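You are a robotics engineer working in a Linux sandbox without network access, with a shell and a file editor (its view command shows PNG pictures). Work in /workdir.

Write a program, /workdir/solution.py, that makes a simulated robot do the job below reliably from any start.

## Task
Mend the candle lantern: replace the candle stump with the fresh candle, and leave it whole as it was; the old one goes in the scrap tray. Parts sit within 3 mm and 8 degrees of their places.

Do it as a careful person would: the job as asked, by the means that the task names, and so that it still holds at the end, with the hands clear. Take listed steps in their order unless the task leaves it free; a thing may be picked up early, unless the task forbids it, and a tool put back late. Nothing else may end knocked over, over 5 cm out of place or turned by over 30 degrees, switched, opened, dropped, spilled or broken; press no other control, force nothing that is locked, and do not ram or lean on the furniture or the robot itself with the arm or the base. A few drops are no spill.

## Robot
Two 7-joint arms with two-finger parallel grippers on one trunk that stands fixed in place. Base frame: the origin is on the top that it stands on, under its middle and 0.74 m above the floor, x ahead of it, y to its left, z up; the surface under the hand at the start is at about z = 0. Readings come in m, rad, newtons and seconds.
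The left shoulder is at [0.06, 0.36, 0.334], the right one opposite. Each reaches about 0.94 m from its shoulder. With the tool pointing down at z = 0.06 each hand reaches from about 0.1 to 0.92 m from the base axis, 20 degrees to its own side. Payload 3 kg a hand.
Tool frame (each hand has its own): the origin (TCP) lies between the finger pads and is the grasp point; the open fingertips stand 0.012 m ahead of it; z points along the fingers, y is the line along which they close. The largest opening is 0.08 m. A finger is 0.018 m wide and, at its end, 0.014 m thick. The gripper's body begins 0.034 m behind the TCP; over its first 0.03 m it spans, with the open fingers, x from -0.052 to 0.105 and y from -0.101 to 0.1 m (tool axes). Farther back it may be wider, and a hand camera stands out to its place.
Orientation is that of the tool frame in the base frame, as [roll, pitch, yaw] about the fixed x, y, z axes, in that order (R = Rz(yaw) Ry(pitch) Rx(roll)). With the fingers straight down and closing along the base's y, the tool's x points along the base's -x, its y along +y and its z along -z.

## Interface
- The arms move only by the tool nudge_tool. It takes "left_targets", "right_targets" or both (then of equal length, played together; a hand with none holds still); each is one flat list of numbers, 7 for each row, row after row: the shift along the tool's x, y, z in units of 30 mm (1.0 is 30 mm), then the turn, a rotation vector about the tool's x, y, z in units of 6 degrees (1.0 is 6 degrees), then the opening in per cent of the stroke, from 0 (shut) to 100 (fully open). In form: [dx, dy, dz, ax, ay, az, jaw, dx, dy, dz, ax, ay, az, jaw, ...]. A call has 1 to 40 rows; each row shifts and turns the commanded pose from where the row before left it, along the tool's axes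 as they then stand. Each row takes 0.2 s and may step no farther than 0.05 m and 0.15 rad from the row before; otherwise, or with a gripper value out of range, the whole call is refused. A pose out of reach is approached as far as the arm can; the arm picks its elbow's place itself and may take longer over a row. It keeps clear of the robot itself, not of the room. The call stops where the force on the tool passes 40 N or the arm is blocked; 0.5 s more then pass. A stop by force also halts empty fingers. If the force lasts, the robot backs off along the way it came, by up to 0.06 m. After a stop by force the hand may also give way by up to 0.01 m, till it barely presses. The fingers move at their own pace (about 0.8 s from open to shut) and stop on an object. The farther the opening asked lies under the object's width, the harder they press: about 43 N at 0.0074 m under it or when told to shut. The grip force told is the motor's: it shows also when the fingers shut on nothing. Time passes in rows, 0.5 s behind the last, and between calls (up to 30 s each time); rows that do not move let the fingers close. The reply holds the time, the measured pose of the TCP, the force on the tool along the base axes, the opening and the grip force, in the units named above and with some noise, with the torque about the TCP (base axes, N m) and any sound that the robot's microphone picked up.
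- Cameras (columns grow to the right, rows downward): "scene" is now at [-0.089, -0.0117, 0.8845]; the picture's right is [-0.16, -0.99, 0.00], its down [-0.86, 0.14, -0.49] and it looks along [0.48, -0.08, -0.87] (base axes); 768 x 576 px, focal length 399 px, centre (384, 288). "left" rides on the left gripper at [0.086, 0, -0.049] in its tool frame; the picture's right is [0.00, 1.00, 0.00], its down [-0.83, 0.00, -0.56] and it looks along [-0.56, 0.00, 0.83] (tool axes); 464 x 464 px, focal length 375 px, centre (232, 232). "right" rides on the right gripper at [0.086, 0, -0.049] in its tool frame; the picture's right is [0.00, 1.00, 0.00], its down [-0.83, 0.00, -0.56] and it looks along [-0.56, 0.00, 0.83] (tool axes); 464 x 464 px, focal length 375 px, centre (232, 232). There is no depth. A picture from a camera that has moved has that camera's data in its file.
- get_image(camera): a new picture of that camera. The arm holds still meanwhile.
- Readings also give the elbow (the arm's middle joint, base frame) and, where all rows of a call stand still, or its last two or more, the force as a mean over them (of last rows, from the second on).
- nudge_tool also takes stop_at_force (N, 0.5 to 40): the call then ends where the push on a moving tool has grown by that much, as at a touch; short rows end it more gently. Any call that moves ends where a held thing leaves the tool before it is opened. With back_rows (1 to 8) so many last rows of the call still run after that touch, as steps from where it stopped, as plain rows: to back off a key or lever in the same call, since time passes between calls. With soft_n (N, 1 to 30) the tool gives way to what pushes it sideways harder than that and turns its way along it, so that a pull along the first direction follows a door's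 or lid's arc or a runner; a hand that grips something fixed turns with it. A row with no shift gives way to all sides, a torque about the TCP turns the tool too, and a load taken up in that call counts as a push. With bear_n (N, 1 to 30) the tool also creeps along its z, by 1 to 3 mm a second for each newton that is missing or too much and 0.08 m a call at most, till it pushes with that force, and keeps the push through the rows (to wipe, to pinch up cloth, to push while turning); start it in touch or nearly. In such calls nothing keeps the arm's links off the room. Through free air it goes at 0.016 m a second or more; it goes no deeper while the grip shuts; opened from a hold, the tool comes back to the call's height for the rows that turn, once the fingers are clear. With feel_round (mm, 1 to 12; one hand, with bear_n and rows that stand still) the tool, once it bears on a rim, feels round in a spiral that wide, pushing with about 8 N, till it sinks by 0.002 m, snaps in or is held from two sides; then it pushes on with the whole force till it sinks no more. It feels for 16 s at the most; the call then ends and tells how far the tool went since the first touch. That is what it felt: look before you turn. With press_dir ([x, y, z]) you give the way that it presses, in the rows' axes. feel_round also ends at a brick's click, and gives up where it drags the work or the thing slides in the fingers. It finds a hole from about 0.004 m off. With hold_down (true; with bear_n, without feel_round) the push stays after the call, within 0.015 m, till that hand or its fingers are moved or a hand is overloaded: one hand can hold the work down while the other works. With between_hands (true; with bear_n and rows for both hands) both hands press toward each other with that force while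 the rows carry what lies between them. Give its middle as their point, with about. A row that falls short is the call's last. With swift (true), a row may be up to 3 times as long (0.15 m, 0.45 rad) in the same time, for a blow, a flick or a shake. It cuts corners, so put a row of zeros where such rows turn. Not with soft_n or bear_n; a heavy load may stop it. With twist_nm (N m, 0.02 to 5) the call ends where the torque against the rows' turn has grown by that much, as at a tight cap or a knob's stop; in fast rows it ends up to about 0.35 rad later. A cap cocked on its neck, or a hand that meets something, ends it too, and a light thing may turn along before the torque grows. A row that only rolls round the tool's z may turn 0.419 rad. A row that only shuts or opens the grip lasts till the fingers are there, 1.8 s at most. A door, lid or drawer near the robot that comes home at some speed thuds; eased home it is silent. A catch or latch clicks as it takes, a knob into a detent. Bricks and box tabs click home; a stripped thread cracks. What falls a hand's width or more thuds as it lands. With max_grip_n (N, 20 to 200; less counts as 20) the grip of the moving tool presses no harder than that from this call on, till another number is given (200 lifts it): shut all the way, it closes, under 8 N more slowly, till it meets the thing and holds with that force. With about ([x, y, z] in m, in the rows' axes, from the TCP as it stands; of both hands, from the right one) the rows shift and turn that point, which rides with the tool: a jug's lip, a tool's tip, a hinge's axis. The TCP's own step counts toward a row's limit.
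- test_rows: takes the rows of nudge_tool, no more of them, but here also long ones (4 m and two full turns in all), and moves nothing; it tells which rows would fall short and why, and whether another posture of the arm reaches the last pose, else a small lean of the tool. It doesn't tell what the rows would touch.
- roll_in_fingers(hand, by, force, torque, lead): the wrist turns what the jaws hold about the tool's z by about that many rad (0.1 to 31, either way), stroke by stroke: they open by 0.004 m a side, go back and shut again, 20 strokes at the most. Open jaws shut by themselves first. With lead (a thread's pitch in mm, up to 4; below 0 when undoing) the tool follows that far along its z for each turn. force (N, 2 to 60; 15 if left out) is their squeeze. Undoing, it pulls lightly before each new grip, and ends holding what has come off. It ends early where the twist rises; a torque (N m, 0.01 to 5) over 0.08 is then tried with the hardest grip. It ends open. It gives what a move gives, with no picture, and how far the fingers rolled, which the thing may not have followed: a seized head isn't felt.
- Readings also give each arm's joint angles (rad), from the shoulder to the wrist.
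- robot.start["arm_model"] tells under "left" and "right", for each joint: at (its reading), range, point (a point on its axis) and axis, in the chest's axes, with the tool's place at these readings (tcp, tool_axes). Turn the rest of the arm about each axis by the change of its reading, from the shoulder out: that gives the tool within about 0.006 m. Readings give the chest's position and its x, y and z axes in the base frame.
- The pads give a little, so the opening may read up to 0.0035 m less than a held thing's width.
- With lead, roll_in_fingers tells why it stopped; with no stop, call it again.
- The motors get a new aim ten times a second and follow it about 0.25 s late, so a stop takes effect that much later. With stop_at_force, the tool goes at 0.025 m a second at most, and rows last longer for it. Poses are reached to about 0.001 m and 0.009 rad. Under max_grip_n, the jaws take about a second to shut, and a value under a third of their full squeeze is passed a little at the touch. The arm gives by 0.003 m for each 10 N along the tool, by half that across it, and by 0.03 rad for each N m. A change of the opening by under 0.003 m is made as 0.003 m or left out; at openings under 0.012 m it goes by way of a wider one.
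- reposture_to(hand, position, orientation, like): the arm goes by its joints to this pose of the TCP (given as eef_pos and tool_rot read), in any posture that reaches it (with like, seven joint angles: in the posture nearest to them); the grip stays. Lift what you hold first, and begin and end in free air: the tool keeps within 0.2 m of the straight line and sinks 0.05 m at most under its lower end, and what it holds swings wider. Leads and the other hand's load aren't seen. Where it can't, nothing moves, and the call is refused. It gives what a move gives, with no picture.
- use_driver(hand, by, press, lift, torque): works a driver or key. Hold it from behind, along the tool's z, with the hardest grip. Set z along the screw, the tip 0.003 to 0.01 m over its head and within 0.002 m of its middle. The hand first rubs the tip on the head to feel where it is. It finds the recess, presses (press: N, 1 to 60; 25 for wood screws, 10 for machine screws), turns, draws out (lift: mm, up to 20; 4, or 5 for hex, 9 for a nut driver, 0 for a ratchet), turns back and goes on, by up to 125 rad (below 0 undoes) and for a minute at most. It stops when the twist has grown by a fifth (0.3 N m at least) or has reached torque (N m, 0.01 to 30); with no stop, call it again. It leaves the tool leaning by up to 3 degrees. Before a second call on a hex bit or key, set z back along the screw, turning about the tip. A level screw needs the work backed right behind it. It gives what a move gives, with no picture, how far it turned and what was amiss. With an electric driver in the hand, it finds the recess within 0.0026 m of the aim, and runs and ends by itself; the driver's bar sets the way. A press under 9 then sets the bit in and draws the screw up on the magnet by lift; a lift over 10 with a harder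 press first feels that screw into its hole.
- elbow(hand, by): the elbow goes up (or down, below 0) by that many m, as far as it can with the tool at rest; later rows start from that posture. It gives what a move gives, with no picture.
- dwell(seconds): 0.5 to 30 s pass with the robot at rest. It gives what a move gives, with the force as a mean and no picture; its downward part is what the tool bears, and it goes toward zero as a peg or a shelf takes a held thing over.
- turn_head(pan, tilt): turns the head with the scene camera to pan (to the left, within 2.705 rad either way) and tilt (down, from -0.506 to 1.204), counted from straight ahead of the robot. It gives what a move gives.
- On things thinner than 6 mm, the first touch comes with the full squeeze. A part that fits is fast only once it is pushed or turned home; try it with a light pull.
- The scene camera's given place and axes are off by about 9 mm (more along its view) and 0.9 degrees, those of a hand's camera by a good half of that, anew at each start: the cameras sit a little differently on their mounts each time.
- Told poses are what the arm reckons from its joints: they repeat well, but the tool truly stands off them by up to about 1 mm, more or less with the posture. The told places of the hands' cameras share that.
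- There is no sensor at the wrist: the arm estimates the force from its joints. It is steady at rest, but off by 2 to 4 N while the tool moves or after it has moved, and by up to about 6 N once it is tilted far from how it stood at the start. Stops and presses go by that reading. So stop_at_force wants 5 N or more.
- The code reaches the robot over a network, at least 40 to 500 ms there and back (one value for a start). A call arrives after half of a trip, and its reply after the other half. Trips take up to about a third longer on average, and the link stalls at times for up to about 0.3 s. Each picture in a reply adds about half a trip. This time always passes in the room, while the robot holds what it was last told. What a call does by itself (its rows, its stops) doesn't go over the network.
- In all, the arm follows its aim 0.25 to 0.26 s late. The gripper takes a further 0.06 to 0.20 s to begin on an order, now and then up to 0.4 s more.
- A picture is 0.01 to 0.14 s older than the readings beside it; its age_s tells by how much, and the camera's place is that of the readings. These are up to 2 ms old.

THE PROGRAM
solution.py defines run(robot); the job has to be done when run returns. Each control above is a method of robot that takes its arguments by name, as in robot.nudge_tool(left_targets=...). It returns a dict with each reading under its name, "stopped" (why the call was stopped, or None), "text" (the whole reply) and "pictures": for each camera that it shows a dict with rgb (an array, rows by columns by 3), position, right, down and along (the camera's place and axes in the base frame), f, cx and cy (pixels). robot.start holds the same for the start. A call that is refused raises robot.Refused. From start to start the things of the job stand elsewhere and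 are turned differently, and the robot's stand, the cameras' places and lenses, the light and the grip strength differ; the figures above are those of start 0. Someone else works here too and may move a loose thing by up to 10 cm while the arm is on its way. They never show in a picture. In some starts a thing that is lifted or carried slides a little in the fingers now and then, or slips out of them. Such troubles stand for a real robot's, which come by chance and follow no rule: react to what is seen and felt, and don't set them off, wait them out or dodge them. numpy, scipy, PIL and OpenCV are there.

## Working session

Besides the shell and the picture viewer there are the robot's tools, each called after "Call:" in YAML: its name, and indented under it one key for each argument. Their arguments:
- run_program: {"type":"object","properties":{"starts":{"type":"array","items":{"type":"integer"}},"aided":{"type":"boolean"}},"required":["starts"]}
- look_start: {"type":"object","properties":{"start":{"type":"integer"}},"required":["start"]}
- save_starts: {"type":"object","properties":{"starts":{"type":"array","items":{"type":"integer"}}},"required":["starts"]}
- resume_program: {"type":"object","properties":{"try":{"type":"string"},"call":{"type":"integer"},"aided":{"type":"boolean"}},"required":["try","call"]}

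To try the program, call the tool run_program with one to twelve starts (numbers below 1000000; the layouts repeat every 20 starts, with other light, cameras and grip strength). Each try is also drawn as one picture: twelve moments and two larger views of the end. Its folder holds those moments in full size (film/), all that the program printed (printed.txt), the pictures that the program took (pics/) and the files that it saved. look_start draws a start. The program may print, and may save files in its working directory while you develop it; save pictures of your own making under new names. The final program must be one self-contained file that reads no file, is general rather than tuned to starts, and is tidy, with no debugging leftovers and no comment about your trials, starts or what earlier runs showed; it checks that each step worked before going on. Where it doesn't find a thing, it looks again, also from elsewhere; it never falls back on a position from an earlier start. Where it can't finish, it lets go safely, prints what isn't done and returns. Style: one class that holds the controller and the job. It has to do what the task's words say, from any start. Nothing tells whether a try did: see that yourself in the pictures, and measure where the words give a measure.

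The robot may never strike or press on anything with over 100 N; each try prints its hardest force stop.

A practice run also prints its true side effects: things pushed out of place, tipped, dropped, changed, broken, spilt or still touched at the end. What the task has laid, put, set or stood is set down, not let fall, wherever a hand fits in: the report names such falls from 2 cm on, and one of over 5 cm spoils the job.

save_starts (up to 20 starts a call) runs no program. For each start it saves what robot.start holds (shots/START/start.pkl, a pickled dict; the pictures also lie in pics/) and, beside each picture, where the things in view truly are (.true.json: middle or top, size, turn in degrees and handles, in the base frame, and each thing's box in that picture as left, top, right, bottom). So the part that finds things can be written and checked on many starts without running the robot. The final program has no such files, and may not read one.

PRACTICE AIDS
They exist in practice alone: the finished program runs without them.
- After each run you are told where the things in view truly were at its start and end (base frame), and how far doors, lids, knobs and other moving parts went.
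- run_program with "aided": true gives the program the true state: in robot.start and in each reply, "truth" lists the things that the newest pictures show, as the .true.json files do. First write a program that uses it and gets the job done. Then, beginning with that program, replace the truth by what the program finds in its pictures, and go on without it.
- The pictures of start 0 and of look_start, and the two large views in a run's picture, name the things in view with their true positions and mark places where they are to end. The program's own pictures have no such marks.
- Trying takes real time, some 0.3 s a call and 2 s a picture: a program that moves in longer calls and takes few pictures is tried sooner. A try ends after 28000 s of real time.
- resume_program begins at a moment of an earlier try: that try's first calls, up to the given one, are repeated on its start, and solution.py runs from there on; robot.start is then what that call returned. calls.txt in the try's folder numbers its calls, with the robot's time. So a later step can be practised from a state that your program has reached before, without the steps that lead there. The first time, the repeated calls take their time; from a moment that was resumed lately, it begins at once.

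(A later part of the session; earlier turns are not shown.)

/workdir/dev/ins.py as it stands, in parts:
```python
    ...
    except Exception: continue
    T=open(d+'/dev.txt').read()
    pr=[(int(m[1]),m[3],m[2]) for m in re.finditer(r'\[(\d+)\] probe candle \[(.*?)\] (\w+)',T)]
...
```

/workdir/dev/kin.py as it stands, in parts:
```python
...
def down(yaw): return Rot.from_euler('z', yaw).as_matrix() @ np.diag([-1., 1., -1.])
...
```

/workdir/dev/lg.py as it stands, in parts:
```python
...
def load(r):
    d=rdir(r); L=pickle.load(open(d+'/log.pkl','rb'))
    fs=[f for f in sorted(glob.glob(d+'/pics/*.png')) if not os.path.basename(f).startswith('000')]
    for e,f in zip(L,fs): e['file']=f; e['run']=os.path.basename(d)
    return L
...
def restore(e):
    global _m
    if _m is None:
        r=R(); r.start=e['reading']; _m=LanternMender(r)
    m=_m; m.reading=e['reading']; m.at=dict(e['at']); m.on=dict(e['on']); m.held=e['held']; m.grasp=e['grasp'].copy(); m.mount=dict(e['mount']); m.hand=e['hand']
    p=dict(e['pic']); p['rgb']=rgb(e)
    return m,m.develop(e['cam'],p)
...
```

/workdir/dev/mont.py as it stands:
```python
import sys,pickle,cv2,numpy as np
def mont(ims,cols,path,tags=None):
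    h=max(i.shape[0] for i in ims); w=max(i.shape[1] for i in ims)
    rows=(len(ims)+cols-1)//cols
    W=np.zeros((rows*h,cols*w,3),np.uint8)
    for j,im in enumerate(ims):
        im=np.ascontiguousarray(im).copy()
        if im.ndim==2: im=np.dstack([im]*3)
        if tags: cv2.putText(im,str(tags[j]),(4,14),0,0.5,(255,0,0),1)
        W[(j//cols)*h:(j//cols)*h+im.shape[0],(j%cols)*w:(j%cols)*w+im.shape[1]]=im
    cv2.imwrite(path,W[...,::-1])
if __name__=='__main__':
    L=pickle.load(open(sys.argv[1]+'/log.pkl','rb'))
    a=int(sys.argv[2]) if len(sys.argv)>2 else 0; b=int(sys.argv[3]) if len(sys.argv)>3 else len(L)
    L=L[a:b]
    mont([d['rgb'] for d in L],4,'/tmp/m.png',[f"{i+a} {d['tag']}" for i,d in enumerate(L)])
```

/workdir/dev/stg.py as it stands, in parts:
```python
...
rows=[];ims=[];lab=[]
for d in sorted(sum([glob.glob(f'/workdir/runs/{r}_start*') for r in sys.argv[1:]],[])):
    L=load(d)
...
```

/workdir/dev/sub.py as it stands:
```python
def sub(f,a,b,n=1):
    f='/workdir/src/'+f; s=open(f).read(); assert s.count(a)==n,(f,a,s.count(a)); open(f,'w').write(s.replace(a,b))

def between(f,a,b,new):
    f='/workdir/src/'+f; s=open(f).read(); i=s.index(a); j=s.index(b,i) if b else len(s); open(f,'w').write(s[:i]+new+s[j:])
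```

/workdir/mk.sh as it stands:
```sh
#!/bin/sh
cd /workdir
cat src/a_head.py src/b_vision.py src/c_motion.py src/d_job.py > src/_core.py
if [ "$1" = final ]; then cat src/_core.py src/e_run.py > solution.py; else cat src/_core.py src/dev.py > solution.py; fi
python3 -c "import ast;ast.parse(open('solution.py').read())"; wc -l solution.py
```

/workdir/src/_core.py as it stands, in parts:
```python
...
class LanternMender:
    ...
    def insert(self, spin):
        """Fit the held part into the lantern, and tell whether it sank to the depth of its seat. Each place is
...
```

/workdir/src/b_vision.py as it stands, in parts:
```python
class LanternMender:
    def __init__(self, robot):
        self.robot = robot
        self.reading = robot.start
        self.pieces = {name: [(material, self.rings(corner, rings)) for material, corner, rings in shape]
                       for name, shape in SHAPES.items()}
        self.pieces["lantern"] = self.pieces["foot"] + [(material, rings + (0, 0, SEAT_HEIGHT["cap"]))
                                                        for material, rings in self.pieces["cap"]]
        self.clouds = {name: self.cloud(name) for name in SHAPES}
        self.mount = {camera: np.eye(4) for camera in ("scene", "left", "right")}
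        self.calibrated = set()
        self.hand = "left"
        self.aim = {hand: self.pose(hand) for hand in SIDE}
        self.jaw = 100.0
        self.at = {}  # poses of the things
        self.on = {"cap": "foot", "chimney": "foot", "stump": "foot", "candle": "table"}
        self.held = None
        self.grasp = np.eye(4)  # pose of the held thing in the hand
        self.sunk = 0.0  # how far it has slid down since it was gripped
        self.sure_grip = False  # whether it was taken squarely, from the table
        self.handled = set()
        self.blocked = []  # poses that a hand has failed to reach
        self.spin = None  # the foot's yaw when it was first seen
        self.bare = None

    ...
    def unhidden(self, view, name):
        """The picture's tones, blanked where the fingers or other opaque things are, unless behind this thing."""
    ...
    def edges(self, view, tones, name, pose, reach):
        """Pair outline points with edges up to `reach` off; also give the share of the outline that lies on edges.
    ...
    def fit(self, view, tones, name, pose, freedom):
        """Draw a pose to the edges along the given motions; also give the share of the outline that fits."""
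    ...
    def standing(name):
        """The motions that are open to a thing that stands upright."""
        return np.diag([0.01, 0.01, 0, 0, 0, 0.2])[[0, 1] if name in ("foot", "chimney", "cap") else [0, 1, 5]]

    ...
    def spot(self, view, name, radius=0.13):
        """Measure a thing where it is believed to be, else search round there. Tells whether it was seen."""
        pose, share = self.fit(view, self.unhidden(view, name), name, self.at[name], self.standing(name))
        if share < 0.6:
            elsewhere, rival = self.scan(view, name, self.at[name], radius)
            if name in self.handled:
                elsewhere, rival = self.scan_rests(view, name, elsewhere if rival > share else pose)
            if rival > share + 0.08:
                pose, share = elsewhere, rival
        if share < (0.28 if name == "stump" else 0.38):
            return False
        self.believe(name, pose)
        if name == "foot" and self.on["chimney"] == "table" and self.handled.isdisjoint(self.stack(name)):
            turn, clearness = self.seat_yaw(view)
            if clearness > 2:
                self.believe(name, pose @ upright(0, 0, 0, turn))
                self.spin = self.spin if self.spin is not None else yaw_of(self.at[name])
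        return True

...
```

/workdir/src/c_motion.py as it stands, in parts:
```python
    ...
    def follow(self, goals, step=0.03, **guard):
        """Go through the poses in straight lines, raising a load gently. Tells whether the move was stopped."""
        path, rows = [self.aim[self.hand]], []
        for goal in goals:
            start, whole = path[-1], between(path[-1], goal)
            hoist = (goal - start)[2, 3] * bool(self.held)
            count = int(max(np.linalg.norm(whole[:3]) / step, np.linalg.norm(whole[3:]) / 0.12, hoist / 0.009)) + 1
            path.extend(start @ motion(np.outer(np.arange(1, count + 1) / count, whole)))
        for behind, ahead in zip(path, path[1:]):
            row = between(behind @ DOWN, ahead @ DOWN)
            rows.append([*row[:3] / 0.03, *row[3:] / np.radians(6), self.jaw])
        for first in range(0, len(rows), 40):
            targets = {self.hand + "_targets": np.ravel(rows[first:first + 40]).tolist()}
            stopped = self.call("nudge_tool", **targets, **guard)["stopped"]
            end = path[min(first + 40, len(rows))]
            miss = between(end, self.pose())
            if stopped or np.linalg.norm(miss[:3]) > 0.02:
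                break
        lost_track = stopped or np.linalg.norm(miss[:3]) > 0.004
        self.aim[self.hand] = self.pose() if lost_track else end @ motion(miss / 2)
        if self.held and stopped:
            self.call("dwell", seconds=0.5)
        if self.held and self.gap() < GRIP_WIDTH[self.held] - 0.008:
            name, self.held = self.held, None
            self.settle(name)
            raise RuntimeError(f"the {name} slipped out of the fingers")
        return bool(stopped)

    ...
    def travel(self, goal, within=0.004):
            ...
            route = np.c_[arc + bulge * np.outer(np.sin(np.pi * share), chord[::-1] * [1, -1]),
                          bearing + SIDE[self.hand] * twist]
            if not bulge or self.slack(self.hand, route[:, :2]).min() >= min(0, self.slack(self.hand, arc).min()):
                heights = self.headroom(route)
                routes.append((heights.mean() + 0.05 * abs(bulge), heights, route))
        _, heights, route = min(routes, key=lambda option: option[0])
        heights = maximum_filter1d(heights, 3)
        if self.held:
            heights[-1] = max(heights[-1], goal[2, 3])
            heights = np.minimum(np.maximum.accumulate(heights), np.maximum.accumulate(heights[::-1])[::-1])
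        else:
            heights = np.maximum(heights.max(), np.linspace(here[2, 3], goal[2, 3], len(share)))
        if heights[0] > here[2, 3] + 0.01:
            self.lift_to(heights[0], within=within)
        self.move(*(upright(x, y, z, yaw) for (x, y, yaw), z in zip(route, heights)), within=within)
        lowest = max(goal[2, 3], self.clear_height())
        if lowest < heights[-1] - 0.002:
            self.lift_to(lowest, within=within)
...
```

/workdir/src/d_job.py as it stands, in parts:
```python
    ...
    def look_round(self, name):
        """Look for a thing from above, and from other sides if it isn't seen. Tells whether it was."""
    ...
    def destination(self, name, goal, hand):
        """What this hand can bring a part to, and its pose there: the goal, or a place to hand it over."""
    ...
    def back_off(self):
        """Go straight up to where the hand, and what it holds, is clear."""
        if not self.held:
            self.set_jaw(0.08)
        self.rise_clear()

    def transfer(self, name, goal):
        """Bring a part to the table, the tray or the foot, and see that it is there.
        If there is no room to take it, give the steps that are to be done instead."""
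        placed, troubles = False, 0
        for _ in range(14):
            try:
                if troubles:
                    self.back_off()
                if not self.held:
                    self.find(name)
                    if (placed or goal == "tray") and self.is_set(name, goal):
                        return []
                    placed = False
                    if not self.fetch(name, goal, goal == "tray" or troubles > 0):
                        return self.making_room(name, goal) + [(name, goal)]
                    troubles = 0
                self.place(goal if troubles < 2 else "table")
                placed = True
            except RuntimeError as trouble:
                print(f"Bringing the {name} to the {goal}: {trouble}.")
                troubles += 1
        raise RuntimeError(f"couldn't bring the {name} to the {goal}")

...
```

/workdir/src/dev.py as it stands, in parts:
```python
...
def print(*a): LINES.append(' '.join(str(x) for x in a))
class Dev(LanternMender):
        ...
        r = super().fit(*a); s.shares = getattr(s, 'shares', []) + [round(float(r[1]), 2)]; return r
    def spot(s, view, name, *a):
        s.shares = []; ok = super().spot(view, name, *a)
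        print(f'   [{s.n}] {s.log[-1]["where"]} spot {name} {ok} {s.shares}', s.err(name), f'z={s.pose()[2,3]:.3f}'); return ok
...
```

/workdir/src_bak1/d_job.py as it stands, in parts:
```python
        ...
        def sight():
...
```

Call:
run_program:
  starts: [1000,1001,1002,1003,1004,1005,1006,1007,1008,1009,1010,1011]
  aided: false

```text
start 1000: the program ran to its end; ended at 725 s after 547 calls; force stops 0; side effects: none; picture: runs/026_start1000/film.png
truly, at the start (base frame, m): lantern foot middle [0.251, 0.001, 0.013], turned -43.0 degrees; fresh candle middle [0.362, 0.239, 0.032], turned 156.0 degrees; glass chimney middle [0.251, 0.001, 0.104], turned -43.0 degrees; smoke cap middle [0.251, 0.001, 0.209], turned -43.0 degrees; candle stump middle [0.251, 0.001, 0.045], turned -43.0 degrees; scrap tray top [0.31, -0.36, 0.004], turned -90.0 degrees; scrap tray middle [0.31, -0.36, 0.013], turned -90.0 degrees; leaflet middle [0.604, 0.012, 0.133], turned -72.0 degrees
truly, at the end (base frame, m): lantern foot middle [0.251, 0.001, 0.013], turned -43.0 degrees; fresh candle middle [0.251, 0.0, 0.048], turned 48.0 degrees; glass chimney middle [0.251, 0.001, 0.104], turned -44.0 degrees; smoke cap middle [0.252, 0.0, 0.209], turned -43.0 degrees; candle stump middle [0.31, -0.336, 0.033], turned -60.0 degrees; scrap tray top [0.31, -0.36, 0.004], turned -90.0 degrees
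The candle doesn't sink into its seat; taking a new grip.
The lantern is whole again with the fresh candle; the stump is in the scrap tray.

start 1001: the program ran to its end; ended at 406 s after 230 calls; force stops 0; side effects: none; picture: runs/026_start1001/film.png
truly, at the start (base frame, m): lantern foot middle [0.349, -0.02, 0.013], turned -151.0 degrees; fresh candle middle [0.194, 0.221, 0.032], turned -85.0 degrees; glass chimney middle [0.349, -0.02, 0.104], turned -151.0 degrees; smoke cap middle [0.349, -0.02, 0.209], turned -151.0 degrees; candle stump middle [0.349, -0.02, 0.045], turned -151.0 degrees; scrap tray top [0.26, -0.31, 0.004], turned -90.0 degrees; leaflet middle [0.583, -0.128, 0.133], turned -84.0 degrees
truly, at the end (base frame, m): lantern foot middle [0.349, -0.02, 0.013], turned -151.0 degrees; fresh candle middle [0.349, -0.019, 0.048], turned -152.0 degrees; glass chimney middle [0.349, -0.021, 0.104], turned -153.0 degrees; smoke cap middle [0.349, -0.021, 0.209], turned -153.0 degrees; candle stump middle [0.264, -0.274, 0.033], turned 133.0 degrees; scrap tray top [0.26, -0.31, 0.004], turned -90.0 degrees; leaflet middle [0.583, -0.128, 0.133], turned -84.0 degrees
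The lantern is whole again with the fresh candle; the stump is in the scrap tray.

start 1002: the program ran to its end; ended at 330 s after 210 calls; force stops 0; side effects: none; picture: runs/026_start1002/film.png
truly, at the start (base frame, m): lantern foot middle [0.394, 0.107, 0.013], turned -97.0 degrees; fresh candle middle [0.22, 0.229, 0.032], turned 24.0 degrees; glass chimney middle [0.394, 0.107, 0.104], turned -97.0 degrees; smoke cap middle [0.394, 0.107, 0.209], turned -97.0 degrees; candle stump middle [0.394, 0.107, 0.045], turned -97.0 degrees; scrap tray top [0.31, -0.21, 0.004], turned -90.0 degrees; leaflet middle [0.615, 0.141, 0.133], turned -89.0 degrees
truly, at the end (base frame, m): lantern foot middle [0.394, 0.107, 0.013], turned -97.0 degrees; fresh candle middle [0.394, 0.107, 0.048], turned -97.0 degrees; glass chimney middle [0.395, 0.108, 0.104], turned -97.0 degrees; smoke cap middle [0.394, 0.107, 0.209], turned -89.0 degrees; candle stump middle [0.311, -0.175, 0.033], turned -134.0 degrees; scrap tray top [0.31, -0.21, 0.004], turned -90.0 degrees; leaflet middle [0.615, 0.141, 0.133], turned -89.0 degrees
The lantern is whole again with the fresh candle; the stump is in the scrap tray.

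start 1003: the program ran to its end; ended at 458 s after 252 calls; force stops 0; side effects: none; picture: runs/026_start1003/film.png
truly, at the start (base frame, m): lantern foot middle [0.211, 0.102, 0.013], turned -108.0 degrees; fresh candle middle [0.34, 0.306, 0.032], turned -11.0 degrees; glass chimney middle [0.211, 0.102, 0.104], turned -108.0 degrees; smoke cap middle [0.211, 0.102, 0.209], turned -108.0 degrees; candle stump middle [0.211, 0.102, 0.045], turned -108.0 degrees; scrap tray top [0.26, -0.26, 0.004], turned -90.0 degrees; leaflet middle [0.57, 0.098, 0.133], turned -93.0 degrees
truly, at the end (base frame, m): lantern foot middle [0.211, 0.102, 0.013], turned -108.0 degrees; fresh candle middle [0.211, 0.102, 0.048], turned 71.0 degrees; glass chimney middle [0.212, 0.103, 0.104], turned -108.0 degrees; smoke cap middle [0.211, 0.103, 0.209], turned -109.0 degrees; candle stump middle [0.261, -0.26, 0.033], turned 90.0 degrees; scrap tray top [0.26, -0.26, 0.004], turned -90.0 degrees
The lantern is whole again with the fresh candle; the stump is in the scrap tray.

start 1004: the program ran to its end; ended at 348 s after 197 calls; force stops 0; side effects: none; picture: runs/026_start1004/film.png
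truly, at the start (base frame, m): lantern foot middle [0.37, -0.111, 0.013], turned -42.0 degrees; fresh candle middle [0.337, 0.09, 0.032], turned 134.0 degrees; glass chimney middle [0.37, -0.111, 0.104], turned -42.0 degrees; smoke cap middle [0.37, -0.111, 0.209], turned -42.0 degrees; candle stump middle [0.37, -0.111, 0.045], turned -42.0 degrees; scrap tray top [0.31, -0.41, 0.004], turned -90.0 degrees; leaflet middle [0.617, 0.0, 0.133], turned -100.0 degrees
truly, at the end (base frame, m): lantern foot middle [0.37, -0.111, 0.013], turned -42.0 degrees; fresh candle middle [0.369, -0.111, 0.048], turned -132.0 degrees; glass chimney middle [0.37, -0.11, 0.104], turned -42.0 degrees; smoke cap middle [0.371, -0.111, 0.209], turned -42.0 degrees; candle stump middle [0.311, -0.375, 0.033], turned -136.0 degrees; scrap tray top [0.31, -0.41, 0.004], turned -90.0 degrees; leaflet middle [0.617, 0.0, 0.133], turned -100.0 degrees
The lantern is whole again with the fresh candle; the stump is in the scrap tray.

start 1005: the program ran to its end; ended at 422 s after 219 calls; force stops 0; side effects: none; picture: runs/026_start1005/film.png
truly, at the start (base frame, m): lantern foot middle [0.288, 0.037, 0.013], turned -98.0 degrees; fresh candle middle [0.268, 0.263, 0.032], turned -138.0 degrees; glass chimney middle [0.288, 0.037, 0.104], turned -98.0 degrees; smoke cap middle [0.288, 0.037, 0.209], turned -98.0 degrees; candle stump middle [0.288, 0.037, 0.045], turned -98.0 degrees; scrap tray top [0.26, -0.26, 0.004], turned -90.0 degrees; leaflet middle [0.575, -0.046, 0.133], turned -93.0 degrees
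truly, at the end (base frame, m): lantern foot middle [0.288, 0.037, 0.013], turned -98.0 degrees; fresh candle middle [0.288, 0.036, 0.048], turned 172.0 degrees; glass chimney middle [0.287, 0.037, 0.104], turned -99.0 degrees; smoke cap middle [0.287, 0.036, 0.209], turned -99.0 degrees; candle stump middle [0.261, -0.261, 0.033], turned -166.0 degrees; scrap tray top [0.26, -0.26, 0.004], turned -90.0 degrees; leaflet middle [0.575, -0.046, 0.133], turned -93.0 degrees
The lantern is whole again with the fresh candle; the stump is in the scrap tray.

start 1006: the program ran to its end; ended at 412 s after 241 calls; force stops 0; side effects: none; picture: runs/026_start1006/film.png
truly, at the start (base frame, m): lantern foot middle [0.277, 0.003, 0.013], turned -50.0 degrees; fresh candle middle [0.253, 0.222, 0.032], turned 171.0 degrees; glass chimney middle [0.277, 0.003, 0.104], turned -50.0 degrees; smoke cap middle [0.277, 0.003, 0.209], turned -50.0 degrees; candle stump middle [0.277, 0.003, 0.045], turned -50.0 degrees; scrap tray top [0.26, -0.26, 0.004], turned -90.0 degrees; leaflet middle [0.544, 0.077, 0.133], turned -100.0 degrees
truly, at the end (base frame, m): lantern foot middle [0.277, 0.003, 0.013], turned -50.0 degrees; fresh candle middle [0.277, 0.002, 0.048], turned -140.0 degrees; glass chimney middle [0.277, 0.003, 0.104], turned -50.0 degrees; smoke cap middle [0.277, 0.002, 0.209], turned -50.0 degrees; candle stump middle [0.261, -0.26, 0.033], turned -75.0 degrees; scrap tray top [0.26, -0.26, 0.004], turned -90.0 degrees; leaflet middle [0.544, 0.077, 0.133], turned -100.0 degrees
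Bringing the candle to the foot: the candle has moved by 0.057 m.
The lantern is whole again with the fresh candle; the stump is in the scrap tray.

start 1007: the program ran to its end; ended at 367 s after 267 calls; force stops 14, the hardest at 89 N; side effects: lantern crown is still touched; picture: runs/026_start1007/film.png
truly, at the start (base frame, m): lantern foot middle [0.322, -0.012, 0.013], turned -102.0 degrees; fresh candle middle [0.345, 0.255, 0.032], turned -117.0 degrees; glass chimney middle [0.322, -0.012, 0.104], turned -102.0 degrees; smoke cap middle [0.322, -0.012, 0.209], turned -102.0 degrees; candle stump middle [0.322, -0.012, 0.045], turned -102.0 degrees; scrap tray top [0.31, -0.31, 0.004], turned -90.0 degrees; leaflet middle [0.564, 0.026, 0.133], turned -89.0 degrees
truly, at the end (base frame, m): lantern foot middle [0.322, -0.012, 0.013], turned -102.0 degrees; fresh candle middle [0.323, -0.012, 0.048], turned 168.0 degrees; glass chimney middle [0.332, -0.022, 0.11], turned -101.0 degrees; smoke cap middle [0.342, -0.035, 0.214], turned -101.0 degrees; candle stump middle [0.311, -0.309, 0.033], turned -165.0 degrees; scrap tray top [0.31, -0.31, 0.004], turned -90.0 degrees; leaflet middle [0.564, 0.026, 0.133], turned -89.0 degrees; scrap tray middle [0.31, -0.31, 0.013], turned -90.0 degrees
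Bringing the cap to the foot: the foot has moved by 0.161 m.
Bringing the cap to the foot: the left hand was stopped on its way.
Bringing the cap to the foot: the left hand was stopped on its way.
Bringing the cap to the foot: the left hand was stopped on its way.
Bringing the cap to the foot: the left hand was stopped on its way.
Bringing the cap to the foot: the left hand was stopped on its way.
Bringing the cap to the foot: the left hand was stopped on its way.
Bringing the cap to the foot: the left hand was stopped on its way.
Bringing the cap to the foot: the left hand was stopped on its way.
Bringing the cap to the foot: the left hand was stopped on its way.
Bringing the cap to the foot: the left hand was stopped on its way.
Bringing the cap to the foot: the left hand was stopped on its way.
Bringing the cap to the foot: the left hand was stopped on its way.
Bringing the cap to the foot: the left hand was stopped on its way.
Stopped: couldn't bring the cap to the foot.
While withdrawing: the left hand was stopped on its way
Not done: the cap to the foot.

start 1008: the program ran to its end; ended at 351 s after 208 calls; force stops 0; side effects: none; picture: runs/026_start1008/film.png
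truly, at the start (base frame, m): lantern foot middle [0.362, 0.271, 0.013], turned -97.0 degrees; fresh candle middle [0.248, 0.109, 0.032], turned 177.0 degrees; glass chimney middle [0.362, 0.271, 0.104], turned -97.0 degrees; smoke cap middle [0.362, 0.271, 0.209], turned -97.0 degrees; candle stump middle [0.362, 0.271, 0.045], turned -97.0 degrees; scrap tray top [0.31, -0.21, 0.004], turned -90.0 degrees; leaflet middle [0.596, 0.158, 0.133], turned -96.0 degrees
truly, at the end (base frame, m): lantern foot middle [0.362, 0.271, 0.013], turned -97.0 degrees; fresh candle middle [0.361, 0.271, 0.048], turned 173.0 degrees; glass chimney middle [0.361, 0.271, 0.104], turned -97.0 degrees; smoke cap middle [0.361, 0.271, 0.209], turned -97.0 degrees; candle stump middle [0.313, -0.175, 0.033], turned 135.0 degrees; scrap tray top [0.31, -0.21, 0.004], turned -90.0 degrees; leaflet middle [0.596, 0.158, 0.133], turned -96.0 degrees
The lantern is whole again with the fresh candle; the stump is in the scrap tray.

start 1009: the program ran to its end; ended at 550 s after 391 calls; force stops 0; side effects: none; picture: runs/026_start1009/film.png
truly, at the start (base frame, m): lantern foot middle [0.355, 0.017, 0.013], turned -13.0 degrees; fresh candle middle [0.367, 0.185, 0.032], turned 137.0 degrees; glass chimney middle [0.355, 0.017, 0.104], turned -13.0 degrees; smoke cap middle [0.355, 0.017, 0.209], turned -13.0 degrees; candle stump middle [0.355, 0.017, 0.045], turned -13.0 degrees; scrap tray top [0.31, -0.31, 0.004], turned -90.0 degrees; leaflet middle [0.579, -0.059, 0.133], turned -81.0 degrees; scrap tray middle [0.31, -0.31, 0.013], turned -90.0 degrees
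truly, at the end (base frame, m): lantern foot middle [0.355, 0.017, 0.013], turned -13.0 degrees; fresh candle middle [0.355, 0.017, 0.048], turned -14.0 degrees; glass chimney middle [0.357, 0.016, 0.104], turned -17.0 degrees; smoke cap middle [0.356, 0.016, 0.209], turned -19.0 degrees; candle stump middle [0.31, -0.309, 0.033], turned -76.0 degrees; scrap tray top [0.31, -0.31, 0.004], turned -90.0 degrees; leaflet middle [0.579, -0.059, 0.133], turned -81.0 degrees
Bringing the candle to the foot: the candle has moved by 0.069 m.
Bringing the chimney to the foot: the left hand was stopped on its way.
Bringing the cap to the foot: the cap slipped out of the fingers.
The lantern is whole again with the fresh candle; the stump is in the scrap tray.

start 1010: the program ran to its end; ended at 386 s after 235 calls; force stops 0; side effects: none; picture: runs/026_start1010/film.png
truly, at the start (base frame, m): lantern foot middle [0.176, -0.106, 0.013], turned -114.0 degrees; fresh candle middle [0.316, 0.174, 0.032], turned -78.0 degrees; glass chimney middle [0.176, -0.106, 0.104], turned -114.0 degrees; smoke cap middle [0.176, -0.106, 0.209], turned -114.0 degrees; candle stump middle [0.176, -0.106, 0.045], turned -114.0 degrees; leaflet middle [0.524, -0.14, 0.133], turned -109.0 degrees; scrap tray middle [0.26, -0.41, 0.013], turned -90.0 degrees
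truly, at the end (base frame, m): lantern foot middle [0.176, -0.106, 0.013], turned -114.0 degrees; fresh candle middle [0.176, -0.106, 0.048], turned 157.0 degrees; glass chimney middle [0.176, -0.106, 0.104], turned -114.0 degrees; smoke cap middle [0.176, -0.107, 0.209], turned 128.0 degrees; candle stump middle [0.261, -0.374, 0.033], turned -45.0 degrees; scrap tray top [0.26, -0.41, 0.004], turned -90.0 degrees
The lantern is whole again with the fresh candle; the stump is in the scrap tray.

start 1011: the program ran to its end; ended at 463 s after 282 calls; force stops 0; side effects: none; picture: runs/026_start1011/film.png
truly, at the start (base frame, m): lantern foot middle [0.429, 0.055, 0.013], turned -19.0 degrees; fresh candle middle [0.299, 0.194, 0.032], turned 138.0 degrees; glass chimney middle [0.429, 0.055, 0.104], turned -19.0 degrees; smoke cap middle [0.429, 0.055, 0.209], turned -19.0 degrees; candle stump middle [0.429, 0.055, 0.045], turned -19.0 degrees; scrap tray top [0.31, -0.31, 0.004], turned -90.0 degrees; leaflet middle [0.625, -0.063, 0.133], turned -91.0 degrees
truly, at the end (base frame, m): lantern foot middle [0.429, 0.055, 0.013], turned -19.0 degrees; fresh candle middle [0.429, 0.054, 0.048], turned 70.0 degrees; glass chimney middle [0.43, 0.055, 0.104], turned -17.0 degrees; smoke cap middle [0.43, 0.056, 0.209], turned -19.0 degrees; candle stump middle [0.31, -0.311, 0.033], turned -165.0 degrees; scrap tray top [0.31, -0.31, 0.004], turned -90.0 degrees; leaflet middle [0.625, -0.063, 0.133], turned -91.0 degrees
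Bringing the chimney to the foot: the chimney has moved by 0.069 m.
Bringing the chimney to the foot: the chimney slipped out of the fingers.
The lantern is whole again with the fresh candle; the stump is in the scrap tray.
```

```bash
cd /workdir && sed -n 205,250p runs/026_start1007/calls.txt | tr '\n' ';' | cut -c1-1500; echo; ls runs/026_start1007/pics | tail -12; cat runs/026_start1007/printed.txt | head -5
```

```text
205 295.9 s dwell;206 296.7 s nudge_tool;207 297.5 s nudge_tool;208 298.3 s nudge_tool;209 299.0 s nudge_tool;210 299.8 s nudge_tool;211 301.4 s nudge_tool;212 302.2 s nudge_tool;213 303.0 s nudge_tool;214 303.8 s nudge_tool;215 304.5 s nudge_tool;216 305.3 s nudge_tool;217 306.9 s nudge_tool;218 308.9 s nudge_tool;219 310.0 s dwell;220 311.0 s nudge_tool;221 312.2 s nudge_tool;222 313.2 s nudge_tool;223 314.6 s nudge_tool;224 314.6 s get_image;225 318.5 s nudge_tool;226 318.6 s get_image;227 321.2 s nudge_tool;228 322.0 s nudge_tool;229 322.1 s get_image;230 323.0 s nudge_tool;231 324.7 s nudge_tool;232 324.7 s get_image;233 325.6 s nudge_tool;234 327.0 s nudge_tool;235 328.2 s nudge_tool;236 328.9 s nudge_tool;237 329.0 s get_image;238 337.1 s nudge_tool;239 337.2 s get_image;240 338.6 s nudge_tool;241 339.7 s dwell;242 340.6 s nudge_tool;243 341.7 s dwell;244 342.7 s nudge_tool;245 343.8 s dwell;246 344.8 s nudge_tool;247 345.9 s dwell;248 346.8 s nudge_tool;249 347.9 s dwell;250 348.9 s nudge_tool;

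256_left.json
256_left.png
259_left.json
259_left.png
262_left.json
262_left.png
265_left.json
265_left.png
270_left.json
270_left.png
273_left.json
273_left.png
Bringing the cap to the foot: the foot has moved by 0.161 m.
Bringing the cap to the foot: the left hand was stopped on its way.
Bringing the cap to the foot: the left hand was stopped on its way.
Bringing the cap to the foot: the left hand was stopped on its way.
Bringing the cap to the foot: the left hand was stopped on its way.
```

View /workdir/runs/026_start1007/film.png

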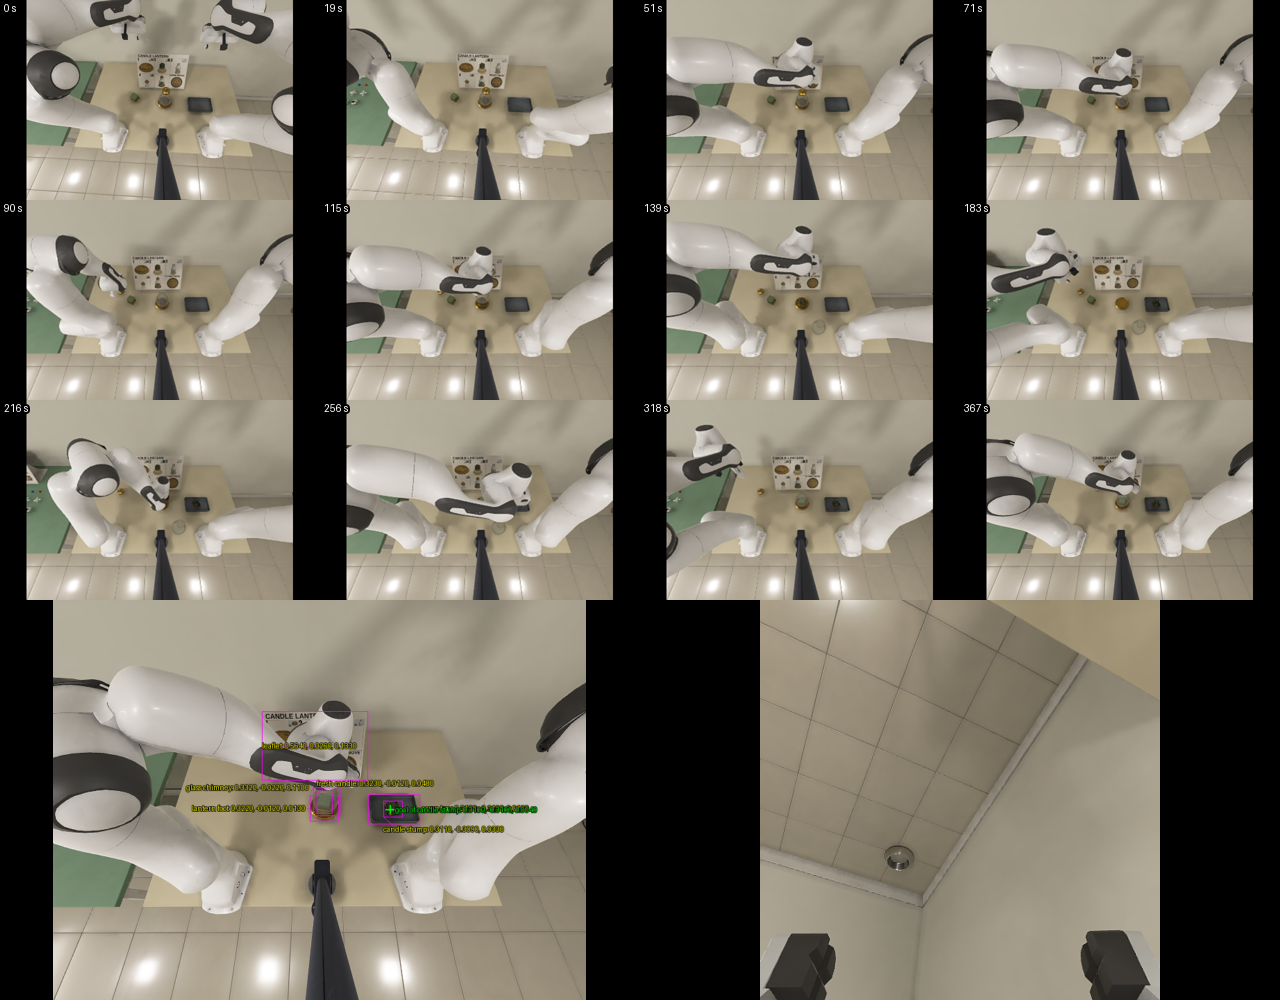

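```bash
cd /workdir && python3 - <<'E'
import sys; sys.path.insert(0,'/workdir/dev')
from mont import mont
import cv2,json
fs=['256','259','270','273']
mont([cv2.resize(cv2.imread(f'runs/026_start1007/pics/{f}_left.png')[...,::-1],None,fx=.8,fy=.8).copy() for f in fs],4,'/tmp/m.png',fs)
print(open('runs/026_start1007/pics/273_left.json').read()[:400])
E
```

```text
{"position": [0.2612, 0.0494, 0.3111], "right": [0.7104, 0.7038, -0.0017], "down": [0.5828, -0.587, 0.5621], "along": [0.3945, -0.4002, -0.8272], "f": 375.4, "cx": 232.0, "cy": 232.0, "age_s": 0.055}
```

View /tmp/m.png

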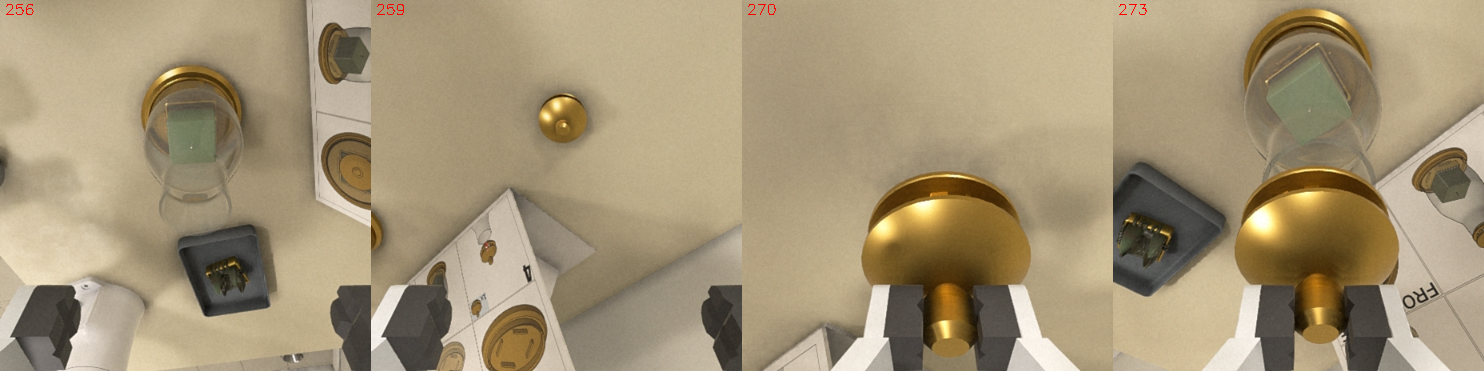

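```bash
cd /workdir && cp solution.py final_v1.py && python3 - <<'E'
import sys; sys.path.insert(0,'/workdir/dev')
from sub import *
sub('b_vision.py','''        """Measure a thing where it is believed to be, else search round there. Tells whether it was seen."""
        pose, share = self.fit(view, self.unhidden(view, name), name, self.at[name], self.standing(name))
''','''        """Measure a thing where it is believed to be, else search round there. Tells whether it was seen.
        A fit elsewhere must be better, and must not owe that to being mostly out of sight."""
        tones = self.unhidden(view, name)
        pose, share = self.fit(view, tones, name, self.at[name], self.standing(name))
''')
sub('b_vision.py','''            if rival > share + 0.08:
                pose, share = elsewhere, rival
        if share < (0.28''','''            here, there = (len(self.edges(view, tones, name, guess, 1)[0][1]) for guess in (pose, elsewhere))
            if rival > share + 0.08 and (there > 0.8 * here or share < 0.3):
                pose, share = elsewhere, rival
        if share < (0.28''')
sub('c_motion.py','''        """Go through the poses in straight lines, raising a load gently. Tells whether the move was stopped."""''',
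'''        """Go through the poses in straight lines, gently up and down. Tells whether the move was stopped."""''')
sub('c_motion.py','''            hoist = (goal - start)[2, 3] * bool(self.held)
            count = int(max(np.linalg.norm(whole[:3]) / step, np.linalg.norm(whole[3:]) / 0.12, hoist / 0.009)) + 1
''','''            climb = abs(goal - start)[2, 3] / (0.009 if self.held else 0.016)
            count = int(max(np.linalg.norm(whole[:3]) / step, np.linalg.norm(whole[3:]) / 0.12, climb)) + 1
''')
sub('c_motion.py','''            heights[-1] = max(heights[-1], goal[2, 3])
''','''            heights = heights.clip(min(here[2, 3], goal[2, 3]))
            heights[-1] = max(heights[-1], goal[2, 3])
''')
sub('d_job.py','''                    self.back_off()
                if not self.held:
''','''                    self.back_off()
                if self.held and troubles in (1, 2) and self.destination(name, goal, self.hand)[0] != "table":
                    self.look_round(goal)
                if not self.held:
''')
sub('dev.py','''    def spot(s, view, name, *a):
        s.shares = []; ok''','''    def edges(s, *a):
        r = super().edges(*a)
        if a[-1] == 1: s.shares = s.shares + [len(r[0][1])]
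        return r
    def spot(s, view, name, *a):
        s.shares = []; ok''')
E
./mk.sh; cat > dev/rival.py <<'E'
import sys; sys.path.insert(0,'/workdir/dev')
from lg import *
import re
# spots in which a rival won by more than 1 cm, with the counts
for d in sorted(sum([glob.glob(f'/workdir/runs/{r}_start*') for r in sys.argv[1:]],[])):
    L=load(d); T=open(d+'/dev.txt').read()
    for q in re.finditer(r'\[(\d+)\] \[.*?\] spot (\w+) True \[([\d., ]+)\] err \[(.*?)\]',T):
        sh=[float(x) for x in q[3].split(',')]
        if len(sh)<2 or max(sh[1:])<=sh[0]+0.08: continue
        i=[k for k,e in enumerate(L) if e['n']==int(q[1])][0]; e=L[i]; name=q[2]
        if i+1>=len(L) or e['where'][0]=='calibrate' or L[i+1]['held']==name: continue
        m,v=restore(e); m.handled={name}&{'cap','chimney','stump','candle'}
        t=m.unhidden(v,name); p,s=m.fit(v,t,name,m.at[name],m.standing(name)); r=L[i+1]['at'][name]
        print(d[-7:],q[1],name,sh[0],max(sh[1:]),[len(m.edges(v,t,name,g,1)[0][1]) for g in (p,r)],'jump',round(1000*np.linalg.norm((p-r)[:2,3])),'err',round(np.linalg.norm(np.array(q[4].split(),float)[:2])))
E
timeout 500 python3 dev/rival.py 019 022 023 024
```

```text
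1112 solution.py
tart107 129 candle 0.42 0.55 [131, 131] jump 2 err 2
tart108 95 stump 0.24 0.67 [55, 103] jump 10 err 2
tart108 209 cap 0.05 0.84 [4, 70] jump 50 err 1
tart109 135 candle 0.4 0.51 [118, 114] jump 0 err 3
tart110 109 candle 0.0 0.77 [0, 162] jump 99 err 2
tart112 100 stump 0.19 0.37 [38, 81] jump 18 err 2
tart112 167 chimney 0.41 0.52 [61, 48] jump 22 err 23
tart112 170 chimney 0.26 0.5 [66, 83] jump 26 err 6
tart112 173 chimney 0.38 0.51 [52, 48] jump 10 err 9
tart112 183 chimney 0.3 0.39 [175, 192] jump 22 err 20
tart112 210 chimney 0.4 0.49 [82, 85] jump 9 err 5
tart112 213 chimney 0.35 0.54 [55, 49] jump 10 err 10
tart127 113 foot 0.18 0.52 [72, 129] jump 5 err 1
tart128 71 chimney 0.05 0.93 [13, 165] jump 77 err 1
tart128 135 candle 0.55 0.7 [117, 65] jump 7 err 5
tart129 130 candle 0.48 0.62 [129, 93] jump 6 err 6
tart129 176 candle 0.44 0.61 [127, 91] jump 6 err 6
tart129 225 candle 0.4 0.68 [130, 97] jump 6 err 6
tart129 272 candle 0.51 0.61 [132, 89] jump 6 err 6
tart129 368 candle 0.46 0.67 [136, 93] jump 6 err 6
tart130 175 cap 0.0 0.91 [0, 107] jump 84 err 1
tart132 136 candle 0.57 0.71 [129, 108] jump 5 err 4
tart132 182 candle 0.57 0.72 [131, 99] jump 6 err 3
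tart132 229 candle 0.57 0.71 [128, 110] jump 5 err 3
tart134 152 chimney 0.02 0.92 [9, 164] jump 97 err 0
tart136 154 candle 0.06 0.76 [30, 297] jump 65 err 1
tart136 191 candle 0.57 0.65 [138, 126] jump 4 err 4
tart137 70 chimney 0.07 0.72 [21, 156] jump 94 err 1
tart139 189 chimney 0.51 0.65 [180, 38] jump 157 err 157
tart139 200 chimney 0.31 0.75 [23, 50] jump 166 err 1
tart139 210 chimney 0.52 0.64 [181, 179] jump 2 err 3
tart145 167 chimney 0.04 0.81 [11, 238] jump 60 err 2
tart147 167 chimney 0.46 0.56 [206, 206] jump 0 err 3
tart149 24 foot 0.56 0.73 [77, 79] jump 0 err 2
tart149 141 chimney 0.42 0.53 [209, 209] jump 0 err 3
tart150 145 chimney 0.47 0.55 [200, 200] jump 0 err 2
tart150 162 chimney 0.04 0.7 [5, 130] jump 57 err 1
tart153 69 chimney 0.4 0.52 [123, 134] jump 5 err 3
tart155 28 foot 0.58 0.69 [81, 81] jump 0 err 1
tart163 154 candle 0.01 0.86 [2, 251] jump 53 err 2
```

```bash
cd /workdir && python3 - <<'E'
import sys; sys.path.insert(0,'/workdir/dev')
from sub import *
sub('b_vision.py','(there > 0.8 * here or share < 0.3)','there > here')
E
./mk.sh
```

```text
1112 solution.py
```

Call:
run_program:
  starts: [1000,1007,1009,1011]
  aided: true

```text
start 1000: the program ran to its end; ended at 541 s after 367 calls; force stops 0; side effects: none; picture: runs/027_start1000/film.png
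truly, at the start (base frame, m): lantern foot middle [0.251, 0.001, 0.013], turned -43.0 degrees; fresh candle middle [0.362, 0.239, 0.032], turned 156.0 degrees; glass chimney middle [0.251, 0.001, 0.104], turned -43.0 degrees; smoke cap middle [0.251, 0.001, 0.209], turned -43.0 degrees; candle stump middle [0.251, 0.001, 0.045], turned -43.0 degrees; scrap tray top [0.31, -0.36, 0.004], turned -90.0 degrees; scrap tray middle [0.31, -0.36, 0.013], turned -90.0 degrees; leaflet middle [0.604, 0.012, 0.133], turned -72.0 degrees
truly, at the end (base frame, m): lantern foot middle [0.251, 0.001, 0.013], turned -43.0 degrees; fresh candle middle [0.251, 0.001, 0.048], turned 48.0 degrees; glass chimney middle [0.251, 0.003, 0.104], turned -43.0 degrees; smoke cap middle [0.251, 0.002, 0.209], turned -43.0 degrees; candle stump middle [0.311, -0.335, 0.033], turned -60.0 degrees; scrap tray top [0.31, -0.36, 0.004], turned -90.0 degrees

start 1007: the program ran to its end; ended at 391 s after 263 calls; force stops 0; side effects: none; picture: runs/027_start1007/film.png
truly, at the start (base frame, m): lantern foot middle [0.322, -0.012, 0.013], turned -102.0 degrees; fresh candle middle [0.345, 0.255, 0.032], turned -117.0 degrees; glass chimney middle [0.322, -0.012, 0.104], turned -102.0 degrees; smoke cap middle [0.322, -0.012, 0.209], turned -102.0 degrees; candle stump middle [0.322, -0.012, 0.045], turned -102.0 degrees; scrap tray top [0.31, -0.31, 0.004], turned -90.0 degrees; leaflet middle [0.564, 0.026, 0.133], turned -89.0 degrees
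truly, at the end (base frame, m): lantern foot middle [0.322, -0.012, 0.013], turned -102.0 degrees; fresh candle middle [0.322, -0.011, 0.048], turned 168.0 degrees; glass chimney middle [0.322, -0.011, 0.104], turned -106.0 degrees; smoke cap middle [0.323, -0.011, 0.209], turned -101.0 degrees; candle stump middle [0.312, -0.309, 0.033], turned -165.0 degrees; scrap tray top [0.31, -0.31, 0.004], turned -90.0 degrees; leaflet middle [0.564, 0.026, 0.133], turned -89.0 degrees

start 1009: the program ran to its end; ended at 317 s after 201 calls; force stops 0; side effects: none; picture: runs/027_start1009/film.png
truly, at the start (base frame, m): lantern foot middle [0.355, 0.017, 0.013], turned -13.0 degrees; fresh candle middle [0.367, 0.185, 0.032], turned 137.0 degrees; glass chimney middle [0.355, 0.017, 0.104], turned -13.0 degrees; smoke cap middle [0.355, 0.017, 0.209], turned -13.0 degrees; candle stump middle [0.355, 0.017, 0.045], turned -13.0 degrees; scrap tray top [0.31, -0.31, 0.004], turned -90.0 degrees; leaflet middle [0.579, -0.059, 0.133], turned -81.0 degrees; scrap tray middle [0.31, -0.31, 0.013], turned -90.0 degrees
truly, at the end (base frame, m): lantern foot middle [0.355, 0.017, 0.013], turned -13.0 degrees; fresh candle middle [0.355, 0.017, 0.048], turned 167.0 degrees; glass chimney middle [0.357, 0.018, 0.104], turned -13.0 degrees; smoke cap middle [0.357, 0.018, 0.209], turned -11.0 degrees; candle stump middle [0.313, -0.309, 0.033], turned -76.0 degrees; scrap tray top [0.31, -0.31, 0.004], turned -90.0 degrees; leaflet middle [0.579, -0.059, 0.133], turned -81.0 degrees

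start 1011: the program ran to its end; ended at 414 s after 246 calls; force stops 0; side effects: none; picture: runs/027_start1011/film.png
truly, at the start (base frame, m): lantern foot middle [0.429, 0.055, 0.013], turned -19.0 degrees; fresh candle middle [0.299, 0.194, 0.032], turned 138.0 degrees; glass chimney middle [0.429, 0.055, 0.104], turned -19.0 degrees; smoke cap middle [0.429, 0.055, 0.209], turned -19.0 degrees; candle stump middle [0.429, 0.055, 0.045], turned -19.0 degrees; scrap tray top [0.31, -0.31, 0.004], turned -90.0 degrees; leaflet middle [0.625, -0.063, 0.133], turned -91.0 degrees
truly, at the end (base frame, m): lantern foot middle [0.429, 0.055, 0.013], turned -19.0 degrees; fresh candle middle [0.429, 0.055, 0.048], turned 70.0 degrees; glass chimney middle [0.428, 0.053, 0.104], turned -19.0 degrees; smoke cap middle [0.428, 0.054, 0.209], turned -19.0 degrees; candle stump middle [0.312, -0.309, 0.033], turned -164.0 degrees; scrap tray top [0.31, -0.31, 0.004], turned -90.0 degrees; leaflet middle [0.625, -0.063, 0.133], turned -91.0 degrees
```

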